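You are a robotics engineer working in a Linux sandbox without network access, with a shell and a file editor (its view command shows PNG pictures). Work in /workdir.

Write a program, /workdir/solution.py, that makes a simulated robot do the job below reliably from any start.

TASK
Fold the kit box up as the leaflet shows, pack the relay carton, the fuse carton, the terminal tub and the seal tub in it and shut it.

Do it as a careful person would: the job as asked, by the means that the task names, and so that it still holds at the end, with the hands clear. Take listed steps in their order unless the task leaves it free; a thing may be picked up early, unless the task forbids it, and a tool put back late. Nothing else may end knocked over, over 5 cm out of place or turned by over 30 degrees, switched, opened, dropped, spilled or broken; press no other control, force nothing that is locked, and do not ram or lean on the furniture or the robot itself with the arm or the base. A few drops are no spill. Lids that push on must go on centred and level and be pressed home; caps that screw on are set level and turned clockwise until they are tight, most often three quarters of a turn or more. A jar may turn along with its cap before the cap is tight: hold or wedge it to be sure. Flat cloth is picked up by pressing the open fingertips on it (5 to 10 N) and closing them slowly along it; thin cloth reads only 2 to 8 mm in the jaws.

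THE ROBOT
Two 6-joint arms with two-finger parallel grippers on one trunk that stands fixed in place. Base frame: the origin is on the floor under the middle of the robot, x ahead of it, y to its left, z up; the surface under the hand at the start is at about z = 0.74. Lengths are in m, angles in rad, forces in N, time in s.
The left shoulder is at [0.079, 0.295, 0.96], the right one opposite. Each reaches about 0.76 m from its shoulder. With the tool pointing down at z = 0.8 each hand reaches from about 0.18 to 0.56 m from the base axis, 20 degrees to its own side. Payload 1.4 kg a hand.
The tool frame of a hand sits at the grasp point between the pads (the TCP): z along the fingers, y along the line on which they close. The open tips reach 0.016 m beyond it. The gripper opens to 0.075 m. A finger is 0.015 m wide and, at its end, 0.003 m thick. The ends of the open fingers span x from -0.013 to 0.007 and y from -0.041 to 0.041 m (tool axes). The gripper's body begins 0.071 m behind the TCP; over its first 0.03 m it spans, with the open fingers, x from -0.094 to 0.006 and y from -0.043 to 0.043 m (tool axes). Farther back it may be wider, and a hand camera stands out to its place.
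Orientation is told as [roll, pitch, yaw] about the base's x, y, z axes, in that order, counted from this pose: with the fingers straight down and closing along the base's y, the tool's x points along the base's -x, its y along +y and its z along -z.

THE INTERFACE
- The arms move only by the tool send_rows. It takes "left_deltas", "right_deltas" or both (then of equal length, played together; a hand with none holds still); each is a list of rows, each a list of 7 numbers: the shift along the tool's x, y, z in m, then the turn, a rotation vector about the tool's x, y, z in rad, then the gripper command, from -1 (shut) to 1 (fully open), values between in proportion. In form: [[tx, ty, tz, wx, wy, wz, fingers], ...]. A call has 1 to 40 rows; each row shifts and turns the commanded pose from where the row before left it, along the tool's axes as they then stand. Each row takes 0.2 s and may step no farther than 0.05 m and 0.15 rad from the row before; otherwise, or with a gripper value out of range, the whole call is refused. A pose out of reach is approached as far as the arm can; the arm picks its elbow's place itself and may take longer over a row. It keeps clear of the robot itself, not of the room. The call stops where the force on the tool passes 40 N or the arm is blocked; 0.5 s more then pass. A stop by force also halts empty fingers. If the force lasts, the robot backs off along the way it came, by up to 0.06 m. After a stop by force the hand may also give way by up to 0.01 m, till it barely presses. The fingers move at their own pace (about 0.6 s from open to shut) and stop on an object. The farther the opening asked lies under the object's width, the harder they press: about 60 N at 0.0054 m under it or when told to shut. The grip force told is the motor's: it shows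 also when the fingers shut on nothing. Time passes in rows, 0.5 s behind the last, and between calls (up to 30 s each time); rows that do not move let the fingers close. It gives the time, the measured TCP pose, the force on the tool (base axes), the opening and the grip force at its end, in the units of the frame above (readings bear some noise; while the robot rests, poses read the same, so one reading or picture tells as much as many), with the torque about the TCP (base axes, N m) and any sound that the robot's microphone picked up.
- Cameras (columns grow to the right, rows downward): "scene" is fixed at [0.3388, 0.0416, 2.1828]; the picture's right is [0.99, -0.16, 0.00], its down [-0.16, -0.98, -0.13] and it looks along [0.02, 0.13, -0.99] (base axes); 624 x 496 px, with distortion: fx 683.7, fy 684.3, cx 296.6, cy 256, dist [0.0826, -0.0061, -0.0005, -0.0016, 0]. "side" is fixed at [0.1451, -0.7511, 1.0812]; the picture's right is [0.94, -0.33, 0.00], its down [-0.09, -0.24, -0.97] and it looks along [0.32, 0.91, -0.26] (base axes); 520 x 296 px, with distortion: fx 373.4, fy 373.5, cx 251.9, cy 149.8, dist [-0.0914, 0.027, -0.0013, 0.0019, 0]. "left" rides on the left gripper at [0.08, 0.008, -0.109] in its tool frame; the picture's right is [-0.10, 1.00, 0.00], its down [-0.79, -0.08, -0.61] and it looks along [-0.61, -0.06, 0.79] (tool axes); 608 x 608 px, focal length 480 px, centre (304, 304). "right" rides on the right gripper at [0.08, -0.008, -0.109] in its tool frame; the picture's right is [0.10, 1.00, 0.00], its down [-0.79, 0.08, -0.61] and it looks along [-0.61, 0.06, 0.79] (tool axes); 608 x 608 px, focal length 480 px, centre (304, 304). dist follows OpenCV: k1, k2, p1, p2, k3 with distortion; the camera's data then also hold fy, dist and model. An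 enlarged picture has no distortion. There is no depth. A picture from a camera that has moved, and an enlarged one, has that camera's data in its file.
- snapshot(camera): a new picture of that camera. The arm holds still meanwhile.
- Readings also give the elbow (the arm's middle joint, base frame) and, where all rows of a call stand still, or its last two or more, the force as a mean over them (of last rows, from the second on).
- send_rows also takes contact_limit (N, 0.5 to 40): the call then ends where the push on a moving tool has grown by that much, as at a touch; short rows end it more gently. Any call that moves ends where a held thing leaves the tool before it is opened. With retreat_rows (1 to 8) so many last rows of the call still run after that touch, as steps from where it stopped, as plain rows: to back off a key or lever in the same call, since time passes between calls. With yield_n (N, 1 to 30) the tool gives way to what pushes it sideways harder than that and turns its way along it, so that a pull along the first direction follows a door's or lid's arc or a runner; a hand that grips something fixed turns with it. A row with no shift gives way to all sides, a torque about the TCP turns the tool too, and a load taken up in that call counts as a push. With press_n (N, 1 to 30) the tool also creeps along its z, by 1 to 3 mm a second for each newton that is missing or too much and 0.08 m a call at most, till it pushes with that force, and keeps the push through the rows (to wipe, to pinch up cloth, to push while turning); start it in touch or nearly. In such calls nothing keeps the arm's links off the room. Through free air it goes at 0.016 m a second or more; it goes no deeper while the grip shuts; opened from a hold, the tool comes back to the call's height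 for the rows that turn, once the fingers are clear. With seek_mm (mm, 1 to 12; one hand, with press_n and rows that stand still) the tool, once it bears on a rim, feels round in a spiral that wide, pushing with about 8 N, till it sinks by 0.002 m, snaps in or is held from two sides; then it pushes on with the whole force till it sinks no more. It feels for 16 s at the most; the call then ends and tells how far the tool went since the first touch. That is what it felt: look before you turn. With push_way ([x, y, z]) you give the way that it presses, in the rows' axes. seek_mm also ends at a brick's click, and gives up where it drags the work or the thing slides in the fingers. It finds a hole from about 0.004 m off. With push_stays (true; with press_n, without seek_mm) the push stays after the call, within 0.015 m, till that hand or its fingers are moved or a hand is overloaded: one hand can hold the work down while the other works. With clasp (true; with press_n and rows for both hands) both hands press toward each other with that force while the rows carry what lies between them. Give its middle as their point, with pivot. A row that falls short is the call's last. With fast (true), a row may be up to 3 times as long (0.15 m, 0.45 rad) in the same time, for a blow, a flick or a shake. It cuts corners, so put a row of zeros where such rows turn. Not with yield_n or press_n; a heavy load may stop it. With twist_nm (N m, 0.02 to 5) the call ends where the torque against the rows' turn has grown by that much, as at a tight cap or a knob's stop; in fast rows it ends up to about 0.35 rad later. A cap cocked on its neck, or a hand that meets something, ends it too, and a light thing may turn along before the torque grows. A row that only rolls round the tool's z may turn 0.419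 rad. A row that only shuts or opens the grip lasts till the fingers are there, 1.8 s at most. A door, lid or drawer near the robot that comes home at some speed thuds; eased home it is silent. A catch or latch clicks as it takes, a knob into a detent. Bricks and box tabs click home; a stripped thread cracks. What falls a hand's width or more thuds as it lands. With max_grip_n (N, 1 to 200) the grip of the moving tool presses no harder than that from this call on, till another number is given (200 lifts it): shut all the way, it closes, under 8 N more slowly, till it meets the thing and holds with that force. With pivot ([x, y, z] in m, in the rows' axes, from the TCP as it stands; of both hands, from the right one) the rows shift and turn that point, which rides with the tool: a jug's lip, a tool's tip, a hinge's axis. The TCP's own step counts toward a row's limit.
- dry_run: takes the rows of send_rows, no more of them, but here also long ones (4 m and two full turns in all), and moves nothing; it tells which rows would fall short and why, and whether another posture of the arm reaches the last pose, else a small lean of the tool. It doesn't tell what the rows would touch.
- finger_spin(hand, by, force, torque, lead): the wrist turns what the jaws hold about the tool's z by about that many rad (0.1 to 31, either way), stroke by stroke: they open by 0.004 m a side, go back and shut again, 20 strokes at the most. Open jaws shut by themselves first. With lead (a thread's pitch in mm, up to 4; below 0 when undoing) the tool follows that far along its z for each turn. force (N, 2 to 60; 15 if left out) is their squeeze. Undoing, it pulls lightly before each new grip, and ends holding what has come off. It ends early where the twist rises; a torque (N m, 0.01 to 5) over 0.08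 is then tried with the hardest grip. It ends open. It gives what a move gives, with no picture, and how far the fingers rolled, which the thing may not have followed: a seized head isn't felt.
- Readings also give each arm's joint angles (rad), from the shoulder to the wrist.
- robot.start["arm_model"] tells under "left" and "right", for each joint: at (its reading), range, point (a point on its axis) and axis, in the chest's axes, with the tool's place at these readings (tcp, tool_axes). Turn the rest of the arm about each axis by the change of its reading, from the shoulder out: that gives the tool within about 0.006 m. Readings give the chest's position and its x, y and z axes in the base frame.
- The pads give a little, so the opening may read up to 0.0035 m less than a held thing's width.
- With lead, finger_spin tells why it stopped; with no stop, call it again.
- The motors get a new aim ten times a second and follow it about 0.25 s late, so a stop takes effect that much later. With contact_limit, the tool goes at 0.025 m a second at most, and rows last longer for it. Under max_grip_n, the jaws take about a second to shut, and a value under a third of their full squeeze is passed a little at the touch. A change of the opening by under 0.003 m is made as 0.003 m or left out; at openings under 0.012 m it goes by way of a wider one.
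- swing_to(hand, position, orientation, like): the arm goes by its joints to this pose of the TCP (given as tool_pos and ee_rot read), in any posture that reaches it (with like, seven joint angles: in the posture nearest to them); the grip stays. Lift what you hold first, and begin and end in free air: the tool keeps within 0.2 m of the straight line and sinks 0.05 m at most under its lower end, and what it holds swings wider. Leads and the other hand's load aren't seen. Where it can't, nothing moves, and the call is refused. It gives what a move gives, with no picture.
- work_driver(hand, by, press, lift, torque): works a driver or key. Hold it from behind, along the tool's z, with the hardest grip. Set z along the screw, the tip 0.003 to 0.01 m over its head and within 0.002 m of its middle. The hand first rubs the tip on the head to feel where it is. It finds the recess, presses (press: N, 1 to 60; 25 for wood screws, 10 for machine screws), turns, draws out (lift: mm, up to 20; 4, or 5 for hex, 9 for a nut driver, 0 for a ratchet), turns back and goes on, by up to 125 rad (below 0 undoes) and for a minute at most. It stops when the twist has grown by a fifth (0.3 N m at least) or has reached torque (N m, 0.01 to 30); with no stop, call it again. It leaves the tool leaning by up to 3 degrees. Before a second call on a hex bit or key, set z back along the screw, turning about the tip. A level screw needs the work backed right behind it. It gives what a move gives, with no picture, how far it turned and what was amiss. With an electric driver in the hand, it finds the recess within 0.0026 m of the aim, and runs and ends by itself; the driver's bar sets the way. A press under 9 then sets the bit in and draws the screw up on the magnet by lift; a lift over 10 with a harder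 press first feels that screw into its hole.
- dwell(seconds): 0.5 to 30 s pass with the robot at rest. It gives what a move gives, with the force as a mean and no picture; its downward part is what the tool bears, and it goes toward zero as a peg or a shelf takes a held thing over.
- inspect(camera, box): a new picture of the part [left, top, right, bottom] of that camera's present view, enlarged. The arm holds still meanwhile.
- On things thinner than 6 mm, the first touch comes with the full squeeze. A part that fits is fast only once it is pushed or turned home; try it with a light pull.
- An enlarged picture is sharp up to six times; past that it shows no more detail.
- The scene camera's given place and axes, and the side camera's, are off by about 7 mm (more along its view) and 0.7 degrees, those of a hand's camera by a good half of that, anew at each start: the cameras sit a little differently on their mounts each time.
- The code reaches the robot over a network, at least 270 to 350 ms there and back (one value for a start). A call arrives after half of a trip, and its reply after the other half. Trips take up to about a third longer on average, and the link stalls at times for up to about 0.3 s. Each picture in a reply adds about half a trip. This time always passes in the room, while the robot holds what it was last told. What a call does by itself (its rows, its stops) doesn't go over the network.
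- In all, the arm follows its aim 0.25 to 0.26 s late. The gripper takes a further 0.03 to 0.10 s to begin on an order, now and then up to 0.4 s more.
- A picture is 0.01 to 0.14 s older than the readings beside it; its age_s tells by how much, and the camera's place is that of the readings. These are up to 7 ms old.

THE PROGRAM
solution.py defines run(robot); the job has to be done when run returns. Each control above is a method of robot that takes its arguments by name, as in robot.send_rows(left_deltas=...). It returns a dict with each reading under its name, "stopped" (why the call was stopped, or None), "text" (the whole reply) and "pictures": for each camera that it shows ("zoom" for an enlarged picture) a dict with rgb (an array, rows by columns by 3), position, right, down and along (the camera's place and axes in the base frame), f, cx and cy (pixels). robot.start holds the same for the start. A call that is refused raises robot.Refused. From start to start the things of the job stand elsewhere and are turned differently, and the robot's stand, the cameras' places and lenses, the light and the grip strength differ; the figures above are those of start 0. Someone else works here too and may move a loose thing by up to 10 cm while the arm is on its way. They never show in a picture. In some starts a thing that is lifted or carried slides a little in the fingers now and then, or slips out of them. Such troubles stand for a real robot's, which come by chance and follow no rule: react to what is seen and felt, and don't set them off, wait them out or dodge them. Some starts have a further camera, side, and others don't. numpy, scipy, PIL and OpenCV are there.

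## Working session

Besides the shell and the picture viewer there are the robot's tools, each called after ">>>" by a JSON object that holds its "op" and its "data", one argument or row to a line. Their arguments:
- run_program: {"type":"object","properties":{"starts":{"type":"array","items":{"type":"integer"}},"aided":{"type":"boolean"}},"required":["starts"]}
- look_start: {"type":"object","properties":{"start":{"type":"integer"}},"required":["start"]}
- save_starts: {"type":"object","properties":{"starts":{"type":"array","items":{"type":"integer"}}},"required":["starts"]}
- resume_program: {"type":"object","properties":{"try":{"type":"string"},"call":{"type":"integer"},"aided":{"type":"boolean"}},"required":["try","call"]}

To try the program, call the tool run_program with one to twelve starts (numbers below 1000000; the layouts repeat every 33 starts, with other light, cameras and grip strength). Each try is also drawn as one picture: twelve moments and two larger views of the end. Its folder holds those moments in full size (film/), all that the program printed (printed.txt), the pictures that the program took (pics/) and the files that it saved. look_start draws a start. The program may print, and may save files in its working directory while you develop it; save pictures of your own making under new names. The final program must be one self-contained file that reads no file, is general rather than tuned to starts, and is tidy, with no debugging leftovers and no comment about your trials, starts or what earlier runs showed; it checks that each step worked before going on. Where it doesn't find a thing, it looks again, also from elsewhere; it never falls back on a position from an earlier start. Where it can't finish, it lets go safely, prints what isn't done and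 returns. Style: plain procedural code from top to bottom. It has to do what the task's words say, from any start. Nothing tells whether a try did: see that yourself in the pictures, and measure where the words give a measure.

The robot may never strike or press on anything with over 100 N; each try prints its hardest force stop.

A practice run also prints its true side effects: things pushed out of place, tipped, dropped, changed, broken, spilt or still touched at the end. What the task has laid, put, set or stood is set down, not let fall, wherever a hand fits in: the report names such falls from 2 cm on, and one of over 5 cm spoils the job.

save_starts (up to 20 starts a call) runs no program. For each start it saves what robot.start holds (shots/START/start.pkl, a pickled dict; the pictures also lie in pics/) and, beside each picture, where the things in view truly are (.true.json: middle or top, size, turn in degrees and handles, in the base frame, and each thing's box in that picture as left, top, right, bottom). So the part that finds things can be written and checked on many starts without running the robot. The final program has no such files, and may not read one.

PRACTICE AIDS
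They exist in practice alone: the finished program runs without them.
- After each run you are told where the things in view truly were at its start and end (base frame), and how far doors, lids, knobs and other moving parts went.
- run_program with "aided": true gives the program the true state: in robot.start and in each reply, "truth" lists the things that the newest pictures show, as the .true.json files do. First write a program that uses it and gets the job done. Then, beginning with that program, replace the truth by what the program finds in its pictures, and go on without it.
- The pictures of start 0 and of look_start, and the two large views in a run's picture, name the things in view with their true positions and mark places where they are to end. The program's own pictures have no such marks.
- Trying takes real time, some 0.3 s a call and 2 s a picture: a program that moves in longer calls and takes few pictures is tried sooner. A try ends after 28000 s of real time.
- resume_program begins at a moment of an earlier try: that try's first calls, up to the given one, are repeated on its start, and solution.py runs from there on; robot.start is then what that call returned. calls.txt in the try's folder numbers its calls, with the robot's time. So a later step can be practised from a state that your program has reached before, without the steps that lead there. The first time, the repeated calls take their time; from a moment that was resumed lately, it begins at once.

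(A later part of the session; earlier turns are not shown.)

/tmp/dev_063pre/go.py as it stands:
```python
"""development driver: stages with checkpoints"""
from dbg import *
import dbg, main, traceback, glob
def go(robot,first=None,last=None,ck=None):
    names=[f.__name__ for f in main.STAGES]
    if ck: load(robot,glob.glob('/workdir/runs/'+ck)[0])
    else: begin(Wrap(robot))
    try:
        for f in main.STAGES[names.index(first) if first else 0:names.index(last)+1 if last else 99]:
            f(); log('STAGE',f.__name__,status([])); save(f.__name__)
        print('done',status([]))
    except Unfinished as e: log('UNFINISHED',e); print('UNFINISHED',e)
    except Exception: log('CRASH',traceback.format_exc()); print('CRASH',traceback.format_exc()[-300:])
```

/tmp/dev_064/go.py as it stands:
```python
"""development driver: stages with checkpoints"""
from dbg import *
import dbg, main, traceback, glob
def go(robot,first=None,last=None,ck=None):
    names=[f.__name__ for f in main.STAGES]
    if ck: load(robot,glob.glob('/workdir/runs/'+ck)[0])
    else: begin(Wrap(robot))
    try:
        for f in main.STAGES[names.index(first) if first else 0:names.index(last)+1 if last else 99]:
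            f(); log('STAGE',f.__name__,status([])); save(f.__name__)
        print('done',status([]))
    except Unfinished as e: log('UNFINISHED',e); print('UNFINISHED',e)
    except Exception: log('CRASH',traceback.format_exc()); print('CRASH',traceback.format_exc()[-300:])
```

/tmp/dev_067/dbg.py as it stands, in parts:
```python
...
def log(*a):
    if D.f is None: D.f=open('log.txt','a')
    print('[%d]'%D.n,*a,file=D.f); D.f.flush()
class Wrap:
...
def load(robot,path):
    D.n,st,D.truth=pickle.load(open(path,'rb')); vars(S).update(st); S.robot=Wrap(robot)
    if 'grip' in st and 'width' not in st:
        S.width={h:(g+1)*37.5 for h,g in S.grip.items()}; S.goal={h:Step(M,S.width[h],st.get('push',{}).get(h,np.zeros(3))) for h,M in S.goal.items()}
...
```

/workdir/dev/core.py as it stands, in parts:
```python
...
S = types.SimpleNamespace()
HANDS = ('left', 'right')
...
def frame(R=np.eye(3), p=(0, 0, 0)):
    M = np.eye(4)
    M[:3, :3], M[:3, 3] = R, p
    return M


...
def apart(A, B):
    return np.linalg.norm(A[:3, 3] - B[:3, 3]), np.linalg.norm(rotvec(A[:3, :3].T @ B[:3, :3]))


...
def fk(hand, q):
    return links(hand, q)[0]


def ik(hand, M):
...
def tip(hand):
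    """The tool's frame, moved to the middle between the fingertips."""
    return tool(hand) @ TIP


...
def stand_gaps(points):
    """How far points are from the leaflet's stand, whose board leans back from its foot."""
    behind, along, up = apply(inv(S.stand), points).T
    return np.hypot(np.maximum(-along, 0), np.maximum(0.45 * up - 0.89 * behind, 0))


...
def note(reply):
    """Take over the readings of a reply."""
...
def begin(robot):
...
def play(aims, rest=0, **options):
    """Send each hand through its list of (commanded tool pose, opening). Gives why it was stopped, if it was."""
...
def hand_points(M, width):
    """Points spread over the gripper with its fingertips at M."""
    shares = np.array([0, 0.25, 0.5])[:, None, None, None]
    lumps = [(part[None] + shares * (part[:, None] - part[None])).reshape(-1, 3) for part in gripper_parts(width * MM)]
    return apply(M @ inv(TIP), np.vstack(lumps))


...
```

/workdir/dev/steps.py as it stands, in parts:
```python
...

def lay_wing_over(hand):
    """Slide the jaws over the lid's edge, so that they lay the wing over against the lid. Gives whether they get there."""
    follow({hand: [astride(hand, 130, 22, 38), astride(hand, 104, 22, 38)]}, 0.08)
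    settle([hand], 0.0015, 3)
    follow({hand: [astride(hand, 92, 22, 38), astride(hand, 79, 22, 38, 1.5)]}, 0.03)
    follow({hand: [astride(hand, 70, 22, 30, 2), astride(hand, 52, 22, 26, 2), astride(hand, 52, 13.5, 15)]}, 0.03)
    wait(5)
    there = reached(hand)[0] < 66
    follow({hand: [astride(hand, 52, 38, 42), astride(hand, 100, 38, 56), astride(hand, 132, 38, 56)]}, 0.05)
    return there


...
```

```bash
cd /workdir; for s in 0 3 4 9; do echo "== $s"; awk '/STAGE fold_sides/{f=1} f; /STAGE pack_all/{f=0}' runs/068_start$s/log.txt | grep -v "^\[[0-9]*\] look" | python -c "
import sys,re
p={};out=[]
for l in sys.stdin:
    d=dict(re.findall(r'\b(rside|lside)=(\d+)',l))
    if any(p.get(k)!=v for k,v in d.items()):
        p.update(d); out.append('%s:%s/%s'%(''.join(l.split()[:2]),p.get('lside'),p.get('rside')))
print(' '.join(out))"; done
```

```text
== 0
[231]STAGE:86/86 [236]raise_front:87/86 [239]raise_front:84/86 [259]roll_front:83/85 [261]roll_front:90/90 [263]work:89/89 [264]work:90/90 [276]lock_front:89/89 [298]raise_lid:90/89 [301]raise_lid:92/89 [306]raise_lid:91/89
== 3
[227]STAGE:84/86 [232]raise_front:85/86 [234]raise_front:83/86 [256]roll_front:90/90 [258]work:89/89 [259]work:90/90 [269]lock_front:89/89 [272]lock_front:88/88 [278]lock_front:89/89 [291]raise_lid:90/89 [294]raise_lid:92/89
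== 4
[223]STAGE:84/84 [228]move_by_wall:84/88 [229]shift_box:84/87 [230]move_by_wall:84/89 [232]move_by_wall:84/84 [242]raise_front:86/84 [244]raise_front:84/84 [264]roll_front:83/84 [266]roll_front:90/90 [268]work:89/89 [269]work:90/90 [277]lock_front:89/89 [281]lock_front:89/88 [297]lock_front:88/88 [301]lock_front:89/89 [314]raise_lid:90/89 [335]move_by_wall:90/92
== 9
[230]STAGE:83/86 [235]move_by_wall:83/89 [236]shift_box:83/88 [237]move_by_wall:83/89 [239]move_by_wall:83/88 [249]raise_front:85/87 [252]raise_front:83/87 [257]raise_front:83/86 [272]roll_front:83/84 [274]roll_front:90/90 [276]work:89/89 [277]work:90/90 [285]lock_front:88/89 [287]lock_front:88/88 [307]lock_front:89/89 [320]raise_lid:90/89 [323]raise_lid:91/89 [341]move_by_wall:91/91 [343]move_by_wall:91/92 [406]stand_by:91/91
```

```bash
cd /workdir; DROP='rside|lside|rfe|lfe|rbe|lbe|front|top|inner|back|lid'; for s in 0 3 4 6 9 13 16; do awk '/STAGE stand_lid/{f=1} f; /STAGE fold_lid/{f=0}' runs/068_start$s/log.txt | grep -B2 "wait" | grep "lay_wing\|TEXT\|STOP" | sed -E "s/  */ /g; s/\[ /[/g; s/ \]/]/g; s/\.( |\])/\1/g; s/([0-9])\.[0-9]([] ])/\1\2/g; s/\b($DROP)=[-0-9~\/?]+ ?//g; s/lay_wing_over//; s/\(.*//" | paste - - | cut -c1-190 | sed "s/^/$s /"; done; echo;  awk '/STAGE make_ready/{f=1} f' runs/068_start1/log.txt | grep -v "travel\|lift_hand\|stand_by" | sed -n '14,60p' | sed -E "s/  */ /g; s/\[ /[/g; s/ \]/]/g; s/\.( |\])/\1/g; s/([0-9])\.[0-9]([] ])/\1\2/g; s/\b(rside|rfe|rbe)=[-0-9~\/?]+ ?//g" | cut -c1-150
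```

```text
0 [332]  L[-84 94 89] e[-5 4 -3] F[-5 2 -2] w39 | rwing=2 lwing=92 	[333]  L[-60 87 85] e[-8 0 -7] F[-3 1 1] w13 | rwing=2 lwing=154 
0 [351]  R[73 90 89] e[-5 -0 -3] F[1 4 0] w39 | rwing=63 lwing=91 	[352]  R[65 93 87] e[13 5 -5] F[5 1 1] w31 | rwing=66 lwing=91 
0 [359]  R[87 96 83] e[8 5 -8] F[4 1 -1] w38 | rwing=89 lwing=91 	[360]  R[62 86 78] e[10 -1 -13] F[2 -6 1] w15 | rwing=153 lwing=91 
3 [328]  L[-85 92 88] e[-6 2 -4] F[-4 2 -2] w39 | rwing=2 lwing=89 	[329]  L[-59 84 85] e[-7 -2 -7] F[-2 -4 0] w14 | rwing=2 lwing=155 
3 [348] TEXT ['stopped in row 8 	[349]  R[65 89 81] e[13 2 -11] F[4 0 0] w14 | rwing=146 lwing=84 
4 [365]  L[-84 90 89] e[-5 0 -3] F[-2 -1 0] w39 | rwing=1 lwing=95 flap=1 	[366]  L[-59 86 88] e[-7 -1 -4] F[-1 -6 1] w13 | rwing=1 lwing=158 flap=1 
4 [384]  R[84 91 83] e[5 1 -8] F[2 2 -1] w39 | rwing=99 lwing=93 	[385]  R[64 90 77] e[12 3 -14] F[3 -4 0] w15 | rwing=151 lwing=93 
6 [415]  L[-85 93 87] e[-6 3 -4] F[-2 0 -2] w39 | rwing=2 lwing=88 	[416]  L[-62 85 83] e[-10 -1 -8] F[-2 -6 1] w14 | rwing=2 lwing=150 
6 [433]  R[83 90 88] e[4 0 -3] F[3 0 0] w39 | rwing=96 lwing=88 	[434]  R[61 89 81] e[9 2 -10] F[2 -4 2] w14 | rwing=154 lwing=88 
9 [369]  L[-85 91 90] e[-6 1 -2] F[-5 4 -2] w39 | rwing=2 lwing=90 	[370]  L[-62 84 86] e[-10 -2 -6] F[-3 -4 1] w15 | rwing=2 lwing=148 
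9 [388]  R[84 90 85] e[5 1 -7] F[3 4 -2] w39 | rwing=95 lwing=87 	[389]  R[66 90 81] e[14 4 -12] F[4 -4 -1] w15 | rwing=143 lwing=87 
13 [345]  L[-85 93 89] e[-6 3 -3] F[-4 4 -1] w39 | rwing=2 lwing=91 	[346]  L[-62 86 84] e[-10 -0 -8] F[-3 -6 0] w16 | rwing=2 lwing=149 
13 [365]  R[83 89 83] e[4 -0 -9] F[3 3 -1] w39 | rwing=95 lwing=88 	[366]  R[65 91 80] e[13 4 -12] F[2 -6 -1] w15 | rwing=142 lwing=88 
16 [427]  L[-84 92 89] e[-5 1 -3] F[-4 3 -1] w38 | rwing=2 lwing=98 	[428]  L[-59 85 86] e[-7 -1 -6] F[-3 -4 0] w15 | rwing=2 lwing=155 
16 [447]  R[83 91 82] e[4 2 -10] F[3 4 -1] w39 | rwing=95 lwing=91 	[448]  R[65 93 77] e[13 7 -15] F[3 -4 0] w15 | rwing=140 lwing=91 

[166] push_side R[107 -1 10] e[-4 -1 2] F[7 0 6] w36 | (382 -125 741 y-101 t0)
[167] push_side R[42 -0 25] e[1 -0 4] F[6 -3 11] w36 | (382 -124 741 y-101 t0)
[168] wait | (382 -124 741 y-101 t0) t332 real 414
[169] push_side R[91 -0 74] e[0 -0 -0] F[-2 0 -2] w36 | (382 -124 741 y-101 t0)
[174] look scene True fit 0.90 n642 r19 c0 box [377 -130] -100 (382 -124 742 y-101 t0) 
[174] BEGIN raising the left wall | (382 -124 742 y-101 t0) t343 real 431
[175] hold_floor R[34 -0 18] e[0 -0 0] F[0 0 2] w0 | (382 -124 742 y-101 t0)
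[176] look right True fit 0.83 n606 r5 c0 [0 -0 -0] box [377 -129] -100 (382 -124 742 y-101 t0) 
[177] hold_floor R[36 -5 -0] e[2 -5 -3] F[0 2 22] w0 | (382 -124 741 y-101 t0)
[178] prise_side L[-118 -1 12] e[1 -1 1] F[-1 0 1] w36 | (382 -124 741 y-101 t0)
[179] look left True fit 0.91 n358 r6 c0 [-0 -0 0] box [377 -129] -100 (382 -124 741 y-101 t0) 
[180] prise_side L[-105 -2 3] e[5 -2 1] F[-12 5 5] w37 | (382 -124 741 y-101 t0)
[181] STOPPED stopped in row 4 (left hand): the arm was blocked (hand on something outside); the commanded pose is now the measured one
[181] TEXT ['stops so far: 1', 'stopped in row 4 (left hand): the arm was blocked (hand on something outside); the commanded pose is now the measured 
[181] prise_side L[-116 -5 6] e F[0 0 0] w36 | (382 -124 742 y-101 t0)
[182] TEXT ['stops so far: 1']
[182] prise_side L[-18 13 52] e[92 13 32] F[-1 -2 -1] w36 | (382 -124 741 y-101 t0)
[183] TEXT ['stops so far: 1']
[183] prise_side L[-110 3 14] e[14 3 3] F[0 1 2] w36 | (382 -124 741 y-101 t0)
[184] TEXT ['stops so far: 1']
[184] push_side L[-102 2 12] e[9 2 4] F[-9 -3 3] w37 | (381 -130 741 y-101 t0)
[185] TEXT ['stops so far: 1']
[185] push_side L[-9 -2 8] e[31 -2 -12] F[-4 -3 0] w36 | (381 -132 741 y-101 t0)
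[186] TEXT ['stops so far: 1']
[186] wait | (381 -132 741 y-101 t0) t396 real 514
[187] TEXT ['stops so far: 1']
[187] push_side L[-84 5 75] e[5 5 1] F[1 2 -2] w36 | (381 -132 741 y-101 t0)
[188] TEXT ['stops so far: 1']
[189] TEXT ['stops so far: 1']
[190] TEXT ['stops so far: 1']
[191] TEXT ['stops so far: 1']
[192] look scene True fit 0.86 n640 r40 c43 box [376 -137] -100 (381 -132 742 y-101 t0) lside=21/-0 lfe=-14/0 lbe=-7/0
[192] BEGIN raising the left wall | (381 -132 742 y-101 t0) t408 real 534
[193] TEXT ['stops so far: 1']
[193] hold_floor R[39 -7 9] e[5 -7 -8] F[0 -1 1] w0 | (381 -132 742 y-101 t0)
[194] look right True fit 0.79 n562 r6 c9 [0 0 0] box [376 -137] -100 (381 -132 742 y-101 t0) 
[195] TEXT ['stops so far: 1']
[195] hold_floor R[42 -11 -0] e[8 -11 -3] F[0 0 27] w0 | (381 -132 741 y-101 t0)
[196] TEXT ['stops so far: 1']
[196] prise_side L[-106 4 15] e[13 4 4] F[-1 -1 1] w36 | (381 -132 741 y-101 t0)
[197] look left True fit 0.87 n296 r6 c0 [-0 -1 0] box [376 -137] -100 (381 -132 741 y-101 t0) 
[198] TEXT ['stops so far: 1']
[198] prise_side L[-14 10 22] e[96 10 20] F[0 1 0] w36 | (381 -132 741 y-101 t0)
[199] TEXT ['stops so far: 1']
[199] prise_side L[-10 11 51] e[100 11 34] F[1 1 -3] w36 | (381 -132 741 y-101 t0)
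[200] TEXT ['stops so far: 1']
[200] prise_side L[-110 3 14] e[13 3 3] F[0 1 1] w36 | (381 -132 741 y-101 t0)
```

```bash
cd /workdir; grep -c "blocked" runs/06[3-8]*/log.txt | grep -v ":0"; grep -h "STOPPED" runs/06[3-8]*/log.txt | sed -E 's/\[[0-9]+\] //; s/row [0-9]+/row N/' | cut -c1-170 | sort | uniq -c; python - <<'E'
import sys,pickle,glob,re; sys.path.insert(0,'dev')
from core import *
np.set_printoptions(precision=2,suppress=True,linewidth=190)
for d in sorted(glob.glob('runs/068*')):
    f=open(d+'/lag.pkl','rb'); R=[]
    while True:
        try: R.append(pickle.load(f))
        except EOFError: break
    names={int(m[1]):m[2] for m in re.finditer(r'^\[(\d+)\] (\w+) [LR]',open(d+'/log.txt').read(),re.M)}
    T=sorted([(apart(a[h],fk(h,q[h]))[0],apart(a[h],fk(h,q[h]))[1],abs(ik(h,a[h])-q[h]).max(),n,h) for n,a,q,r in R for h in HANDS])[::-1]
    seen=[];out=[]
    for t in T:
        k=names.get(t[3],'?'),t[4][0]
        if k not in seen and len(seen)<4 and k[0] not in('?','stand_by'): seen.append(k); out.append('%s.%s d%.0f a%.2f j%.2f'%(*k,t[0]*1000,t[1],t[2]))
    print(d[5:],' | '.join(out))
E
```

```text
runs/068_start1/log.txt:2
      1 STOPPED stopped in row N (left hand): the arm was blocked (hand on something outside); the commanded pose is now the measured one
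     19 STOPPED stopped in row N (left hand): the held thing left the tool; the commanded pose is now the measured one
      1 STOPPED stopped in row N (right hand): the force on the tool passed its limit at 40 N (the readings are from after the stop); the commanded pose is now the measured one
      1 STOPPED stopped in row N (right hand): the held thing left the tool; the commanded pose is now the measured one
068_start0 hold_floor.l d113 a0.36 j0.18 | raise_lid.l d113 a0.36 j0.18 | fold_flap.l d113 a0.36 j0.18 | take_lid.l d109 a0.35 j0.17
068_start1 hold_floor.l d127 a0.36 j0.19 | prise_side.l d127 a0.36 j0.19 | push_side.l d127 a0.36 j0.19 | prise_side.r d82 a0.28 j0.22
068_start13 raise_lid.l d117 a0.38 j0.20 | hold_floor.l d117 a0.38 j0.20 | take_lid.l d117 a0.37 j0.19 | fold_flap.l d114 a0.36 j0.18
068_start16 hold_floor.l d129 a0.40 j0.21 | raise_lid.l d129 a0.40 j0.21 | fold_flap.l d119 a0.37 j0.19 | take_lid.l d110 a0.34 j0.16
068_start3 raise_lid.l d123 a0.39 j0.21 | hold_floor.l d123 a0.39 j0.21 | fold_flap.l d122 a0.39 j0.21 | take_lid.l d121 a0.39 j0.21
068_start4 shut_lid.r d299 a1.70 j1.93 | settle.r d277 a1.91 j2.47 | travel.r d232 a1.87 j2.63 | shut_lid.l d183 a1.47 j1.24
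068_start6 fold_flap.l d128 a0.41 j0.22 | hold_floor.l d128 a0.41 j0.22 | take_lid.l d126 a0.41 j0.22 | raise_lid.l d125 a0.41 j0.22
068_start9 hold_floor.l d127 a0.40 j0.21 | raise_lid.l d127 a0.40 j0.21 | fold_flap.l d121 a0.39 j0.22 | take_lid.l d119 a0.39 j0.21
```

```bash
cd /workdir; sed -n '178,183p' runs/068_start1/calls.txt | cut -c1-400; python - <<'E'
import sys,pickle,glob,re; sys.path.insert(0,'dev')
from core import *
np.set_printoptions(precision=3,suppress=True,linewidth=190)
f=open('runs/068_start1/lag.pkl','rb'); R=[]
while True:
    try: R.append(pickle.load(f))
    except EOFError: break
for n,a,q,r in R:
    if n in(179,180,181,182,183,196): print(n,'%.1f'%r['clock'],'q',q['left'],'lag',ik('left',a['left'])-q['left'],r['left_wrist_force'],r['left_tool_pos'],a['left'][:3,3])
cam,p,a,kw,st,seen=pickle.load(open('runs/068_start1/ov/179.pkl','rb')); vars(S).update(st)
print(stand_gaps(hand_points(tip('left'),36)).min(),S.stand[:3,3])
E
python tools/mont.py view/a.jpg 3 520 runs/068_start1/ov/174.jpg runs/068_start1/ov/179.jpg runs/068_start1/ov/192.jpg
```

```text
178 352.2 s send_rows
179 352.6 s snapshot
180 355.7 s send_rows
181 357.8 s send_rows
182 359.4 s send_rows
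183 363.5 s send_rows
180 355.7 q [-0.714  0.987 -0.336 -0.819  0.092 -0.61 ] lag [-0.068  0.021 -0.027 -0.177  0.181 -0.053] [7.3, 10.5, 4.7] [0.3929, -0.0419, 0.7646] [ 0.379 -0.117  0.776]
181 357.8 q [-0.712  0.982 -0.345 -0.767  0.049 -0.592] lag [-0.069 -0.051 -0.043 -0.192  0.259 -0.072] [0.3, 0.0, 0.1] [0.392, -0.0297, 0.7674] [ 0.384 -0.128  0.823]
182 359.4 q [-0.76   0.931 -0.368 -0.987  0.33  -0.673] lag [-0.007 -0.005 -0.023  0.037 -0.022  0.019] [-1.6, 1.8, -1.4] [0.3901, -0.1238, 0.8208] [ 0.39  -0.123  0.826]
183 363.5 q [-0.678  0.942 -0.288 -0.85   0.126 -0.588] lag [ 0.003  0.02   0.003  0.031 -0.038  0.022] [0.5, -0.5, 1.9] [0.4012, -0.0328, 0.7755] [ 0.397 -0.018  0.764]
196 419.3 q [-0.707  0.97  -0.348 -0.823  0.122 -0.609] lag [-0.003  0.021  0.006  0.03  -0.054  0.01 ] [-0.3, 1.2, 1.1] [0.3985, -0.0484, 0.777] [ 0.393 -0.034  0.764]
0.09392216822991717 [0.569 0.024 0.74 ]
```

View /workdir/view/a.jpg

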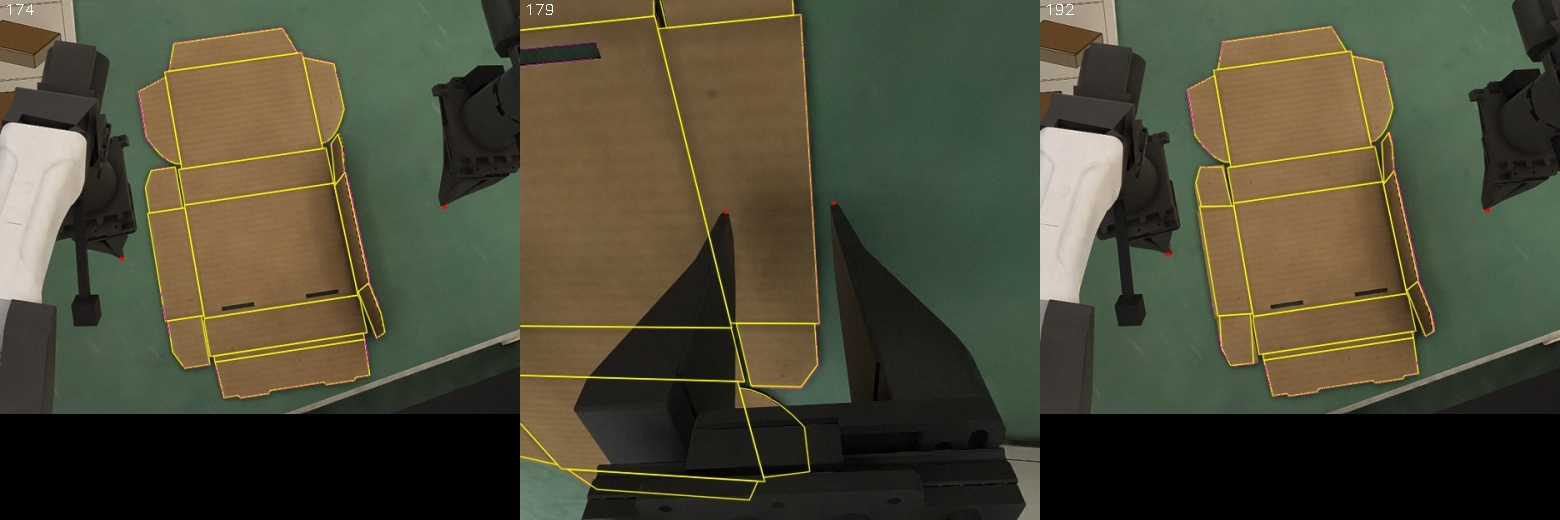

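```bash
cd /workdir; cat > solution.py <<'E'
import sys; sys.path.insert(0,'/workdir/dev')
from go import *
np.set_printoptions(precision=3,suppress=True,linewidth=190)
def bias(h):
    q0=ik(h,S.aim[h]); qs=[]
    for s in (1,-1):
        play({h:[(fk(h,q0+s*0.05*np.array([1,1,-1,1,1,1])),75)]},2); qs.append(S.q[h])
    play({h:[(fk(h,q0),75)]},1)
    log(h,'bias',np.mean(qs,0)-q0,(fk(h,np.mean(qs,0))-fk(h,q0))[:3,3]*1000)
def swing(h,M):
    t=S.now['clock']
    r=S.robot.swing_to(hand=h,position=[float(v) for v in M[:3,3]],orientation=[float(v) for v in Rotation.from_matrix(M[:3,:3]@DOWN).as_euler('xyz')],like=S.now[h+'_joint angles'])
    note(r); S.aim[h]=M; log('swung',S.now['clock']-t,ik(h,M)-S.q[h])
def run(robot):
    begin(Wrap(robot)); log([k for k in S.now])
    for h in HANDS: bias(h)
    log(S.robot.dry_run(right_deltas=[[0,0,0,0,0,0,1]])['text'])
    for k in range(2):
        swing('right',S.aim['right'])
        for h in HANDS: bias(h)
    play({'right':[(S.aim['right']@frame(rx(0.05),[0.01,0.01,0]),75)]},2)
    swing('right',S.aim['right']@frame(rx(0.03),[0.01,0.0,0.005]))
    for h in HANDS: bias(h)
E
```

```text
(no output)
```

>>> {"op": "run_program", "data": {
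  "starts": [0],
  "aided": true
}}

```text
start 0: the program ran to its end; ended at 40 s after 29 calls; force stops 0; side effects: none; picture: runs/069_start0/film.png
truly, at the start (base frame, m): kit box middle [0.438, 0.017, 0.741], turned -58.0 degrees; relay carton middle [0.48, 0.281, 0.755], turned 88.0 degrees; kit box inside top [0.44, 0.018, 0.743], turned -58.0 degrees; fuse carton middle [0.291, 0.241, 0.75], turned 20.0 degrees; terminal tub middle [0.332, -0.215, 0.753], turned -144.0 degrees; seal tub middle [0.605, -0.096, 0.751], turned 133.0 degrees; kit box inner wall middle [0.321, -0.055, 0.741], turned to 0.0 degrees (shut 90.0, open 0.0); kit box wall top middle [0.342, -0.042, 0.741], turned to -0.0 degrees (shut 90.0, open 0.0); kit box front wall middle [0.363, -0.029, 0.741], turned to -0.0 degrees (shut 90.0, open 0.0); kit box left side middle [0.382, 0.109, 0.741], turned to 0.0 degrees (shut 90.0, open 0.0); kit box right front ear middle [0.418, -0.122, 0.741], turned to -0.0 degrees (shut 90.0, open 0.0); kit box left back ear middle [0.456, 0.155, 0.741], turned to 0.0 degrees (shut 90.0, open 0.0); kit box left front ear middle [0.305, 0.062, 0.741], turned to -0.0 degrees (shut 90.0, open 0.0); kit box right side middle [0.495, -0.075, 0.741], turned to 0.0 degrees (shut 90.0, open 0.0); kit box left lid wing middle [0.535, 0.192, 0.741], turned to 0.0 degrees (shut 90.0, open 0.0); kit box back wall middle [0.514, 0.063, 0.741], turned to -0.0 degrees (shut 90.0, open 0.0)
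truly, at the end (base frame, m): kit box middle [0.438, 0.017, 0.741], turned -58.0 degrees; relay carton middle [0.48, 0.281, 0.755], turned 88.0 degrees; kit box inside top [0.44, 0.018, 0.743], turned -58.0 degrees; fuse carton middle [0.291, 0.241, 0.75], turned 20.0 degrees; terminal tub middle [0.332, -0.215, 0.753], turned -144.0 degrees; seal tub middle [0.605, -0.096, 0.751], turned 133.0 degrees; kit box inner wall middle [0.321, -0.055, 0.741], turned to 0.0 degrees (shut 90.0, open 0.0); kit box wall top middle [0.342, -0.042, 0.741], turned to -0.0 degrees (shut 90.0, open 0.0); kit box front wall middle [0.363, -0.029, 0.741], turned to -0.0 degrees (shut 90.0, open 0.0); kit box left side middle [0.382, 0.109, 0.741], turned to 0.0 degrees (shut 90.0, open 0.0); kit box right front ear middle [0.418, -0.122, 0.741], turned to -0.0 degrees (shut 90.0, open 0.0); kit box left back ear middle [0.456, 0.155, 0.741], turned to 0.0 degrees (shut 90.0, open 0.0); kit box left front ear middle [0.305, 0.062, 0.741], turned to -0.0 degrees (shut 90.0, open 0.0); kit box left lid wing middle [0.535, 0.192, 0.741], turned to 0.0 degrees (shut 90.0, open 0.0); kit box right side middle [0.495, -0.075, 0.741], turned to 0.0 degrees (shut 90.0, open 0.0); kit box back wall middle [0.514, 0.063, 0.741], turned to -0.0 degrees (shut 90.0, open 0.0)
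truly, parts that move: kit box inner wall turns from 90 (shut) to 0 (open) degrees: 0 at the start, 0 to 0 on the way, 0 at the end; kit box wall top turns from 90 (shut) to 0 (open) degrees: -0 at the start, -0 to -0 on the way, -0 at the end; kit box front wall turns from 90 (shut) to 0 (open) degrees: -0 at the start, -0 to -0 on the way, -0 at the end; kit box left side turns from 90 (shut) to 0 (open) degrees: 0 at the start, 0 to 0 on the way, 0 at the end; kit box right front ear turns from 90 (shut) to 0 (open) degrees: -0 at the start, -0 to -0 on the way, -0 at the end; kit box left back ear turns from 90 (shut) to 0 (open) degrees: 0 at the start, 0 to 0 on the way, 0 at the end; kit box left front ear turns from 90 (shut) to 0 (open) degrees: -0 at the start, -0 to -0 on the way, -0 at the end; kit box right side turns from 90 (shut) to 0 (open) degrees: 0 at the start, 0 to 0 on the way, 0 at the end
```

```bash
cd /workdir; cut -c1-330 runs/069_start0/log.txt
```

```text
[0] ['stopped', 'text', 'clock', 'left_tool_pos', 'left_ee_rot', 'left_wrist_force', 'left_ft_torque', 'left_gripper_width', 'left_finger_force', 'left_joint angles', 'left_elbow', 'right_tool_pos', 'right_ee_rot', 'right_wrist_force', 'right_ft_torque', 'right_gripper_width', 'right_finger_force', 'right_joint angles', 'right_e
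[3] left bias [ 0.003  0.002  0.001 -0.     0.001  0.004] [-0.124  0.864 -0.816]
[6] right bias [-0.002  0.001 -0.001  0.001 -0.002 -0.001] [ 0.098 -0.265  0.028]
[7] every row is in reach
[8] swung 1.5 [ 0.006  0.017 -0.019  0.013  0.008  0.01 ]
[11] left bias [ 0.001  0.005 -0.002  0.003 -0.001  0.001] [ 0.099  0.563 -0.729]
[14] right bias [ 0.001  0.002  0.    -0.001 -0.001  0.001] [-0.121  0.433 -0.706]
[15] swung 1.1000000000000014 [ 0.001  0.014 -0.015  0.009  0.002  0.005]
[18] left bias [ 0.     0.004 -0.001  0.002  0.002 -0.001] [-0.327 -0.203 -0.858]
[21] right bias [ 0.002  0.001  0.003 -0.003  0.     0.001] [-0.368  0.383 -1.1  ]
[23] swung 1.0 [ 0.005 -0.001  0.006  0.004  0.009  0.01 ]
[26] left bias [-0.001 -0.001  0.007 -0.004  0.    -0.002] [-0.931 -0.165 -1.445]
[29] right bias [ 0.001 -0.     0.003 -0.     0.002  0.001] [-0.55  -0.474 -0.605]
```

```bash
cd /workdir; DROP='rside|lside|rfe|lfe|rbe|lbe|front|top|inner'; for s in 16; do awk '/STAGE pack_all/{f=1} f' runs/068_start$s/log.txt | grep -v "CHECKPOINT\|travel\|lift_hand\|stand_by\|stops so far" | sed -n '8,44p' | sed -E "s/  */ /g; s/\[ /[/g; s/ \]/]/g; s/\.( |\])/\1/g; s/([0-9])\.[0-9]([] ])/\1\2/g; s/\b($DROP)=[-0-9~\/?]+ ?//g" | cut -c1-170; done; grep -A1 "STOPPED" runs/068*/log.txt | grep -v "TEXT" | grep -o "start[0-9]*/log.txt:\[[0-9]*\]" | while read a; do d=${a%%/*}; n=$(echo $a | grep -o '\[[0-9]*' | tr -d '['); echo -n "$d:$(grep -m1 -E "^\[($n|$((n+1)))\] [a-z_]+ [LR]" runs/068_$d/log.txt | awk '{print $1 $2}') "; done
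```

```text
[557] shut_lid R[62 25 90] e[2 20 2] F[0 5 4] w0 | back=91 lid=43 rwing=82 flap=71 (405 -1 741 y-91 t0)
[560] settle R[59 2 86] e[-0 -2 -1] F[0 -1 0] w0 | back=87 lid=32 rwing=82 (373 2 741 y-105 t0)
[561] shut_lid L[-21 -42 105] e[-1 -6 3] F[0 0 4] w46 | back=73 lid=34 rwing=82 lwing=91 flap=135 (370 5 741 y-107 t0)
[562] shut_lid L[-23 -46 83] e[-3 -6 -3] F[1 3 1] w43 | back=72 lid=37 rwing=82 lwing=91 flap=131 (370 5 741 y-107 t0)
[563] shut_lid R[-3 96 4] e[4 8 -5] F[-2 8 0] w0 | back=48 lid=22 lwing=91 (370 6 741 y-107 t0)
[564] shut_lid R[-3 91 4] e[4 16 -5] F[-1 8 0] w0 | back=48 lid=22 lwing=91 (370 6 741 y-107 t0)
[565] shut_lid L[-18 -22 68] e[1 19 12] F[0 0 2] w32 R[-3 60 4] e[4 -14 -5] F[1 -3 1] w0 | back=54 lid=22 lwing=91 (370 6 741 y-107 t0)
[566] shut_lid L[-29 -57 27] e[-9 -10 -19] F[-2 -4 1] w32 R[-5 65 3] e[2 -9 -6] F[0 -2 1] w0 | back=54 lid=22 (370 6 741 y-107 t0)
[567] wait | back=53 lid=22 (370 6 741 y-107 t0) t1324 real 1964
[568] shut_lid L[-18 -38 84] e[2 -1 -2] F[1 0 -2] w32 R[61 92 50] e[1 0 -9] F[0 1 -2] w0 | back=48 lid=22 rwing=82 flap=76 (370 6 741 y-106 t0)
[571] shut_lid L[-128 -19 85] e[1 0 0] F[1 3 -1] w75 | rwing=82 lwing=91 (370 6 741 y-106 t0)
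[572] look left True fit 0.82 n366 r40 c0 [6 -0 1] box [369 2] -105 (370 6 741 y-106 t0) back=53/? lid=19/? rwing=85/82 lwing=92/91 flap=86/?
[577] look scene True fit 0.81 n378 r18 c0 box [357 -1] -106 (370 6 741 y-106 t0) back=51/48 lid=20/? rwing=84/82 lwing=92/91 flap=86/?
[577] BEGIN shutting the lid | back=48 rwing=82 lwing=91 (370 6 741 y-106 t0) t1347 real 1989
[580] shut_lid L[-42 -64 58] e[2 -1 -1] F[0 0 1] w35 R[63 143 90] e[3 2 -7] F[3 -3 1] w0 | lid=23 rwing=82 flap=76 (370 6 741 y-106 t0)
[581] look left True fit 0.91 n420 r5 c0 [-0 0 1] box [357 -1] -106 (370 6 741 y-106 t0) back=50/? lid=20/23 rwing=84/82 lwing=92/? flap=86/76
[582] shut_lid L[-42 -64 30] e[2 -1 -1] F[0 0 1] w35 | lid=23 rwing=82 flap=76 (370 6 741 y-106 t0)
[584] shut_lid R[64 48 103] e[4 0 -13] F[-1 6 -1] w0 | lid=30 rwing=82 flap=75 (369 7 741 y-106 t0)
[586] shut_lid L[-42 -114 58] e[2 0 -1] F[1 4 0] w30 | back=86 lid=30 rwing=82 flap=75 (369 7 741 y-106 t0)
[587] shut_lid R[58 28 87] e[-1 23 -1] F[2 4 6] w0 | back=91 lid=43 rwing=81 flap=75 (368 7 741 y-107 t0)
[590] TEXT ['heard: thud, thud, thud, thud']
[590] settle R[55 5 89] e[-4 0 1] F[-1 -1 -2] w0 | (790 -100 88 y-33 t121)
[591] TEXT ['heard: thud']
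[591] shut_lid L[-17 -35 102] e[2 0 0] F[1 0 1] w44 | (784 -140 74 y16 t146)
[592] shut_lid L[-19 -43 83] e[0 -2 -3] F[3 6 -1] w44 | (784 -140 74 y16 t146)
[593] STOPPED stopped in row 14 (right hand): the force on the tool passed its limit at 40 N (the readings are from after the stop); the commanded pose is now the measure
[593] shut_lid R[2 97 7] e F[0 0 0] w0 | (784 -140 74 y16 t146)
[594] shut_lid R[-4 75 5] e[3 0 -4] F[-1 3 -3] w0 | (784 -140 74 y16 t146)
[595] shut_lid L[-16 -20 73] e[3 21 17] F[1 1 1] w29 R[-4 56 4] e[3 -18 -5] F[1 -2 0] w0 | (784 -140 74 y16 t146)
[596] shut_lid L[-27 -60 31] e[-7 -12 -14] F[-1 -4 1] w32 R[-11 67 8] e[-3 -7 -1] F[0 1 -1] w0 | (784 -140 74 y16 t146)
[597] wait | (784 -140 74 y16 t146) t1400 real 2043
[598] shut_lid L[-19 -38 86] e[1 -1 -1] F[0 -1 -2] w32 R[60 91 54] e[0 -0 -5] F[-3 3 -2] w0 | (784 -140 74 y16 t146)
[601] shut_lid L[-131 -20 86] e[-1 -0 1] F[0 3 0] w75 | (784 -140 74 y16 t146)
[602] look left False fit 0.00 n0 r0 c19300 [0 0 0] box [357 -1] -106 (784 -140 74 y16 t146) back=88/? lid=92/? rwing=84/? lwing=92/? flap=86/?
[607] look scene False fit 0.00 n0 r0 c25315 box [357 -1] -106 (784 -140 74 y16 t146) back=88/? lid=92/? rwing=84/? lwing=92/? flap=86/?
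[611] look scene False fit 0.00 n0 r0 c0 box [708 117] -100 (784 -140 74 y16 t146) back=88/? lid=92/? rwing=84/? lwing=92/? flap=86/?
[613] look scene False fit 0.00 n0 r0 c0 box [705 117] -100 (784 -140 74 y16 t146) back=88/? lid=92/? rwing=84/? lwing=92/? flap=86/?
start0:[267]work start0:[270]work start1:[181]prise_side start13:[278]work start13:[280]work start16:[329]work start16:[331]work start16:[593]shut_lid start3:[262]work start3:[264]work start3:[349]lay_wing_over start4:[61]travel start4:[272]work start4:[274]work start6:[339]work start6:[341]work start9:[280]work start9:[282]work 
```

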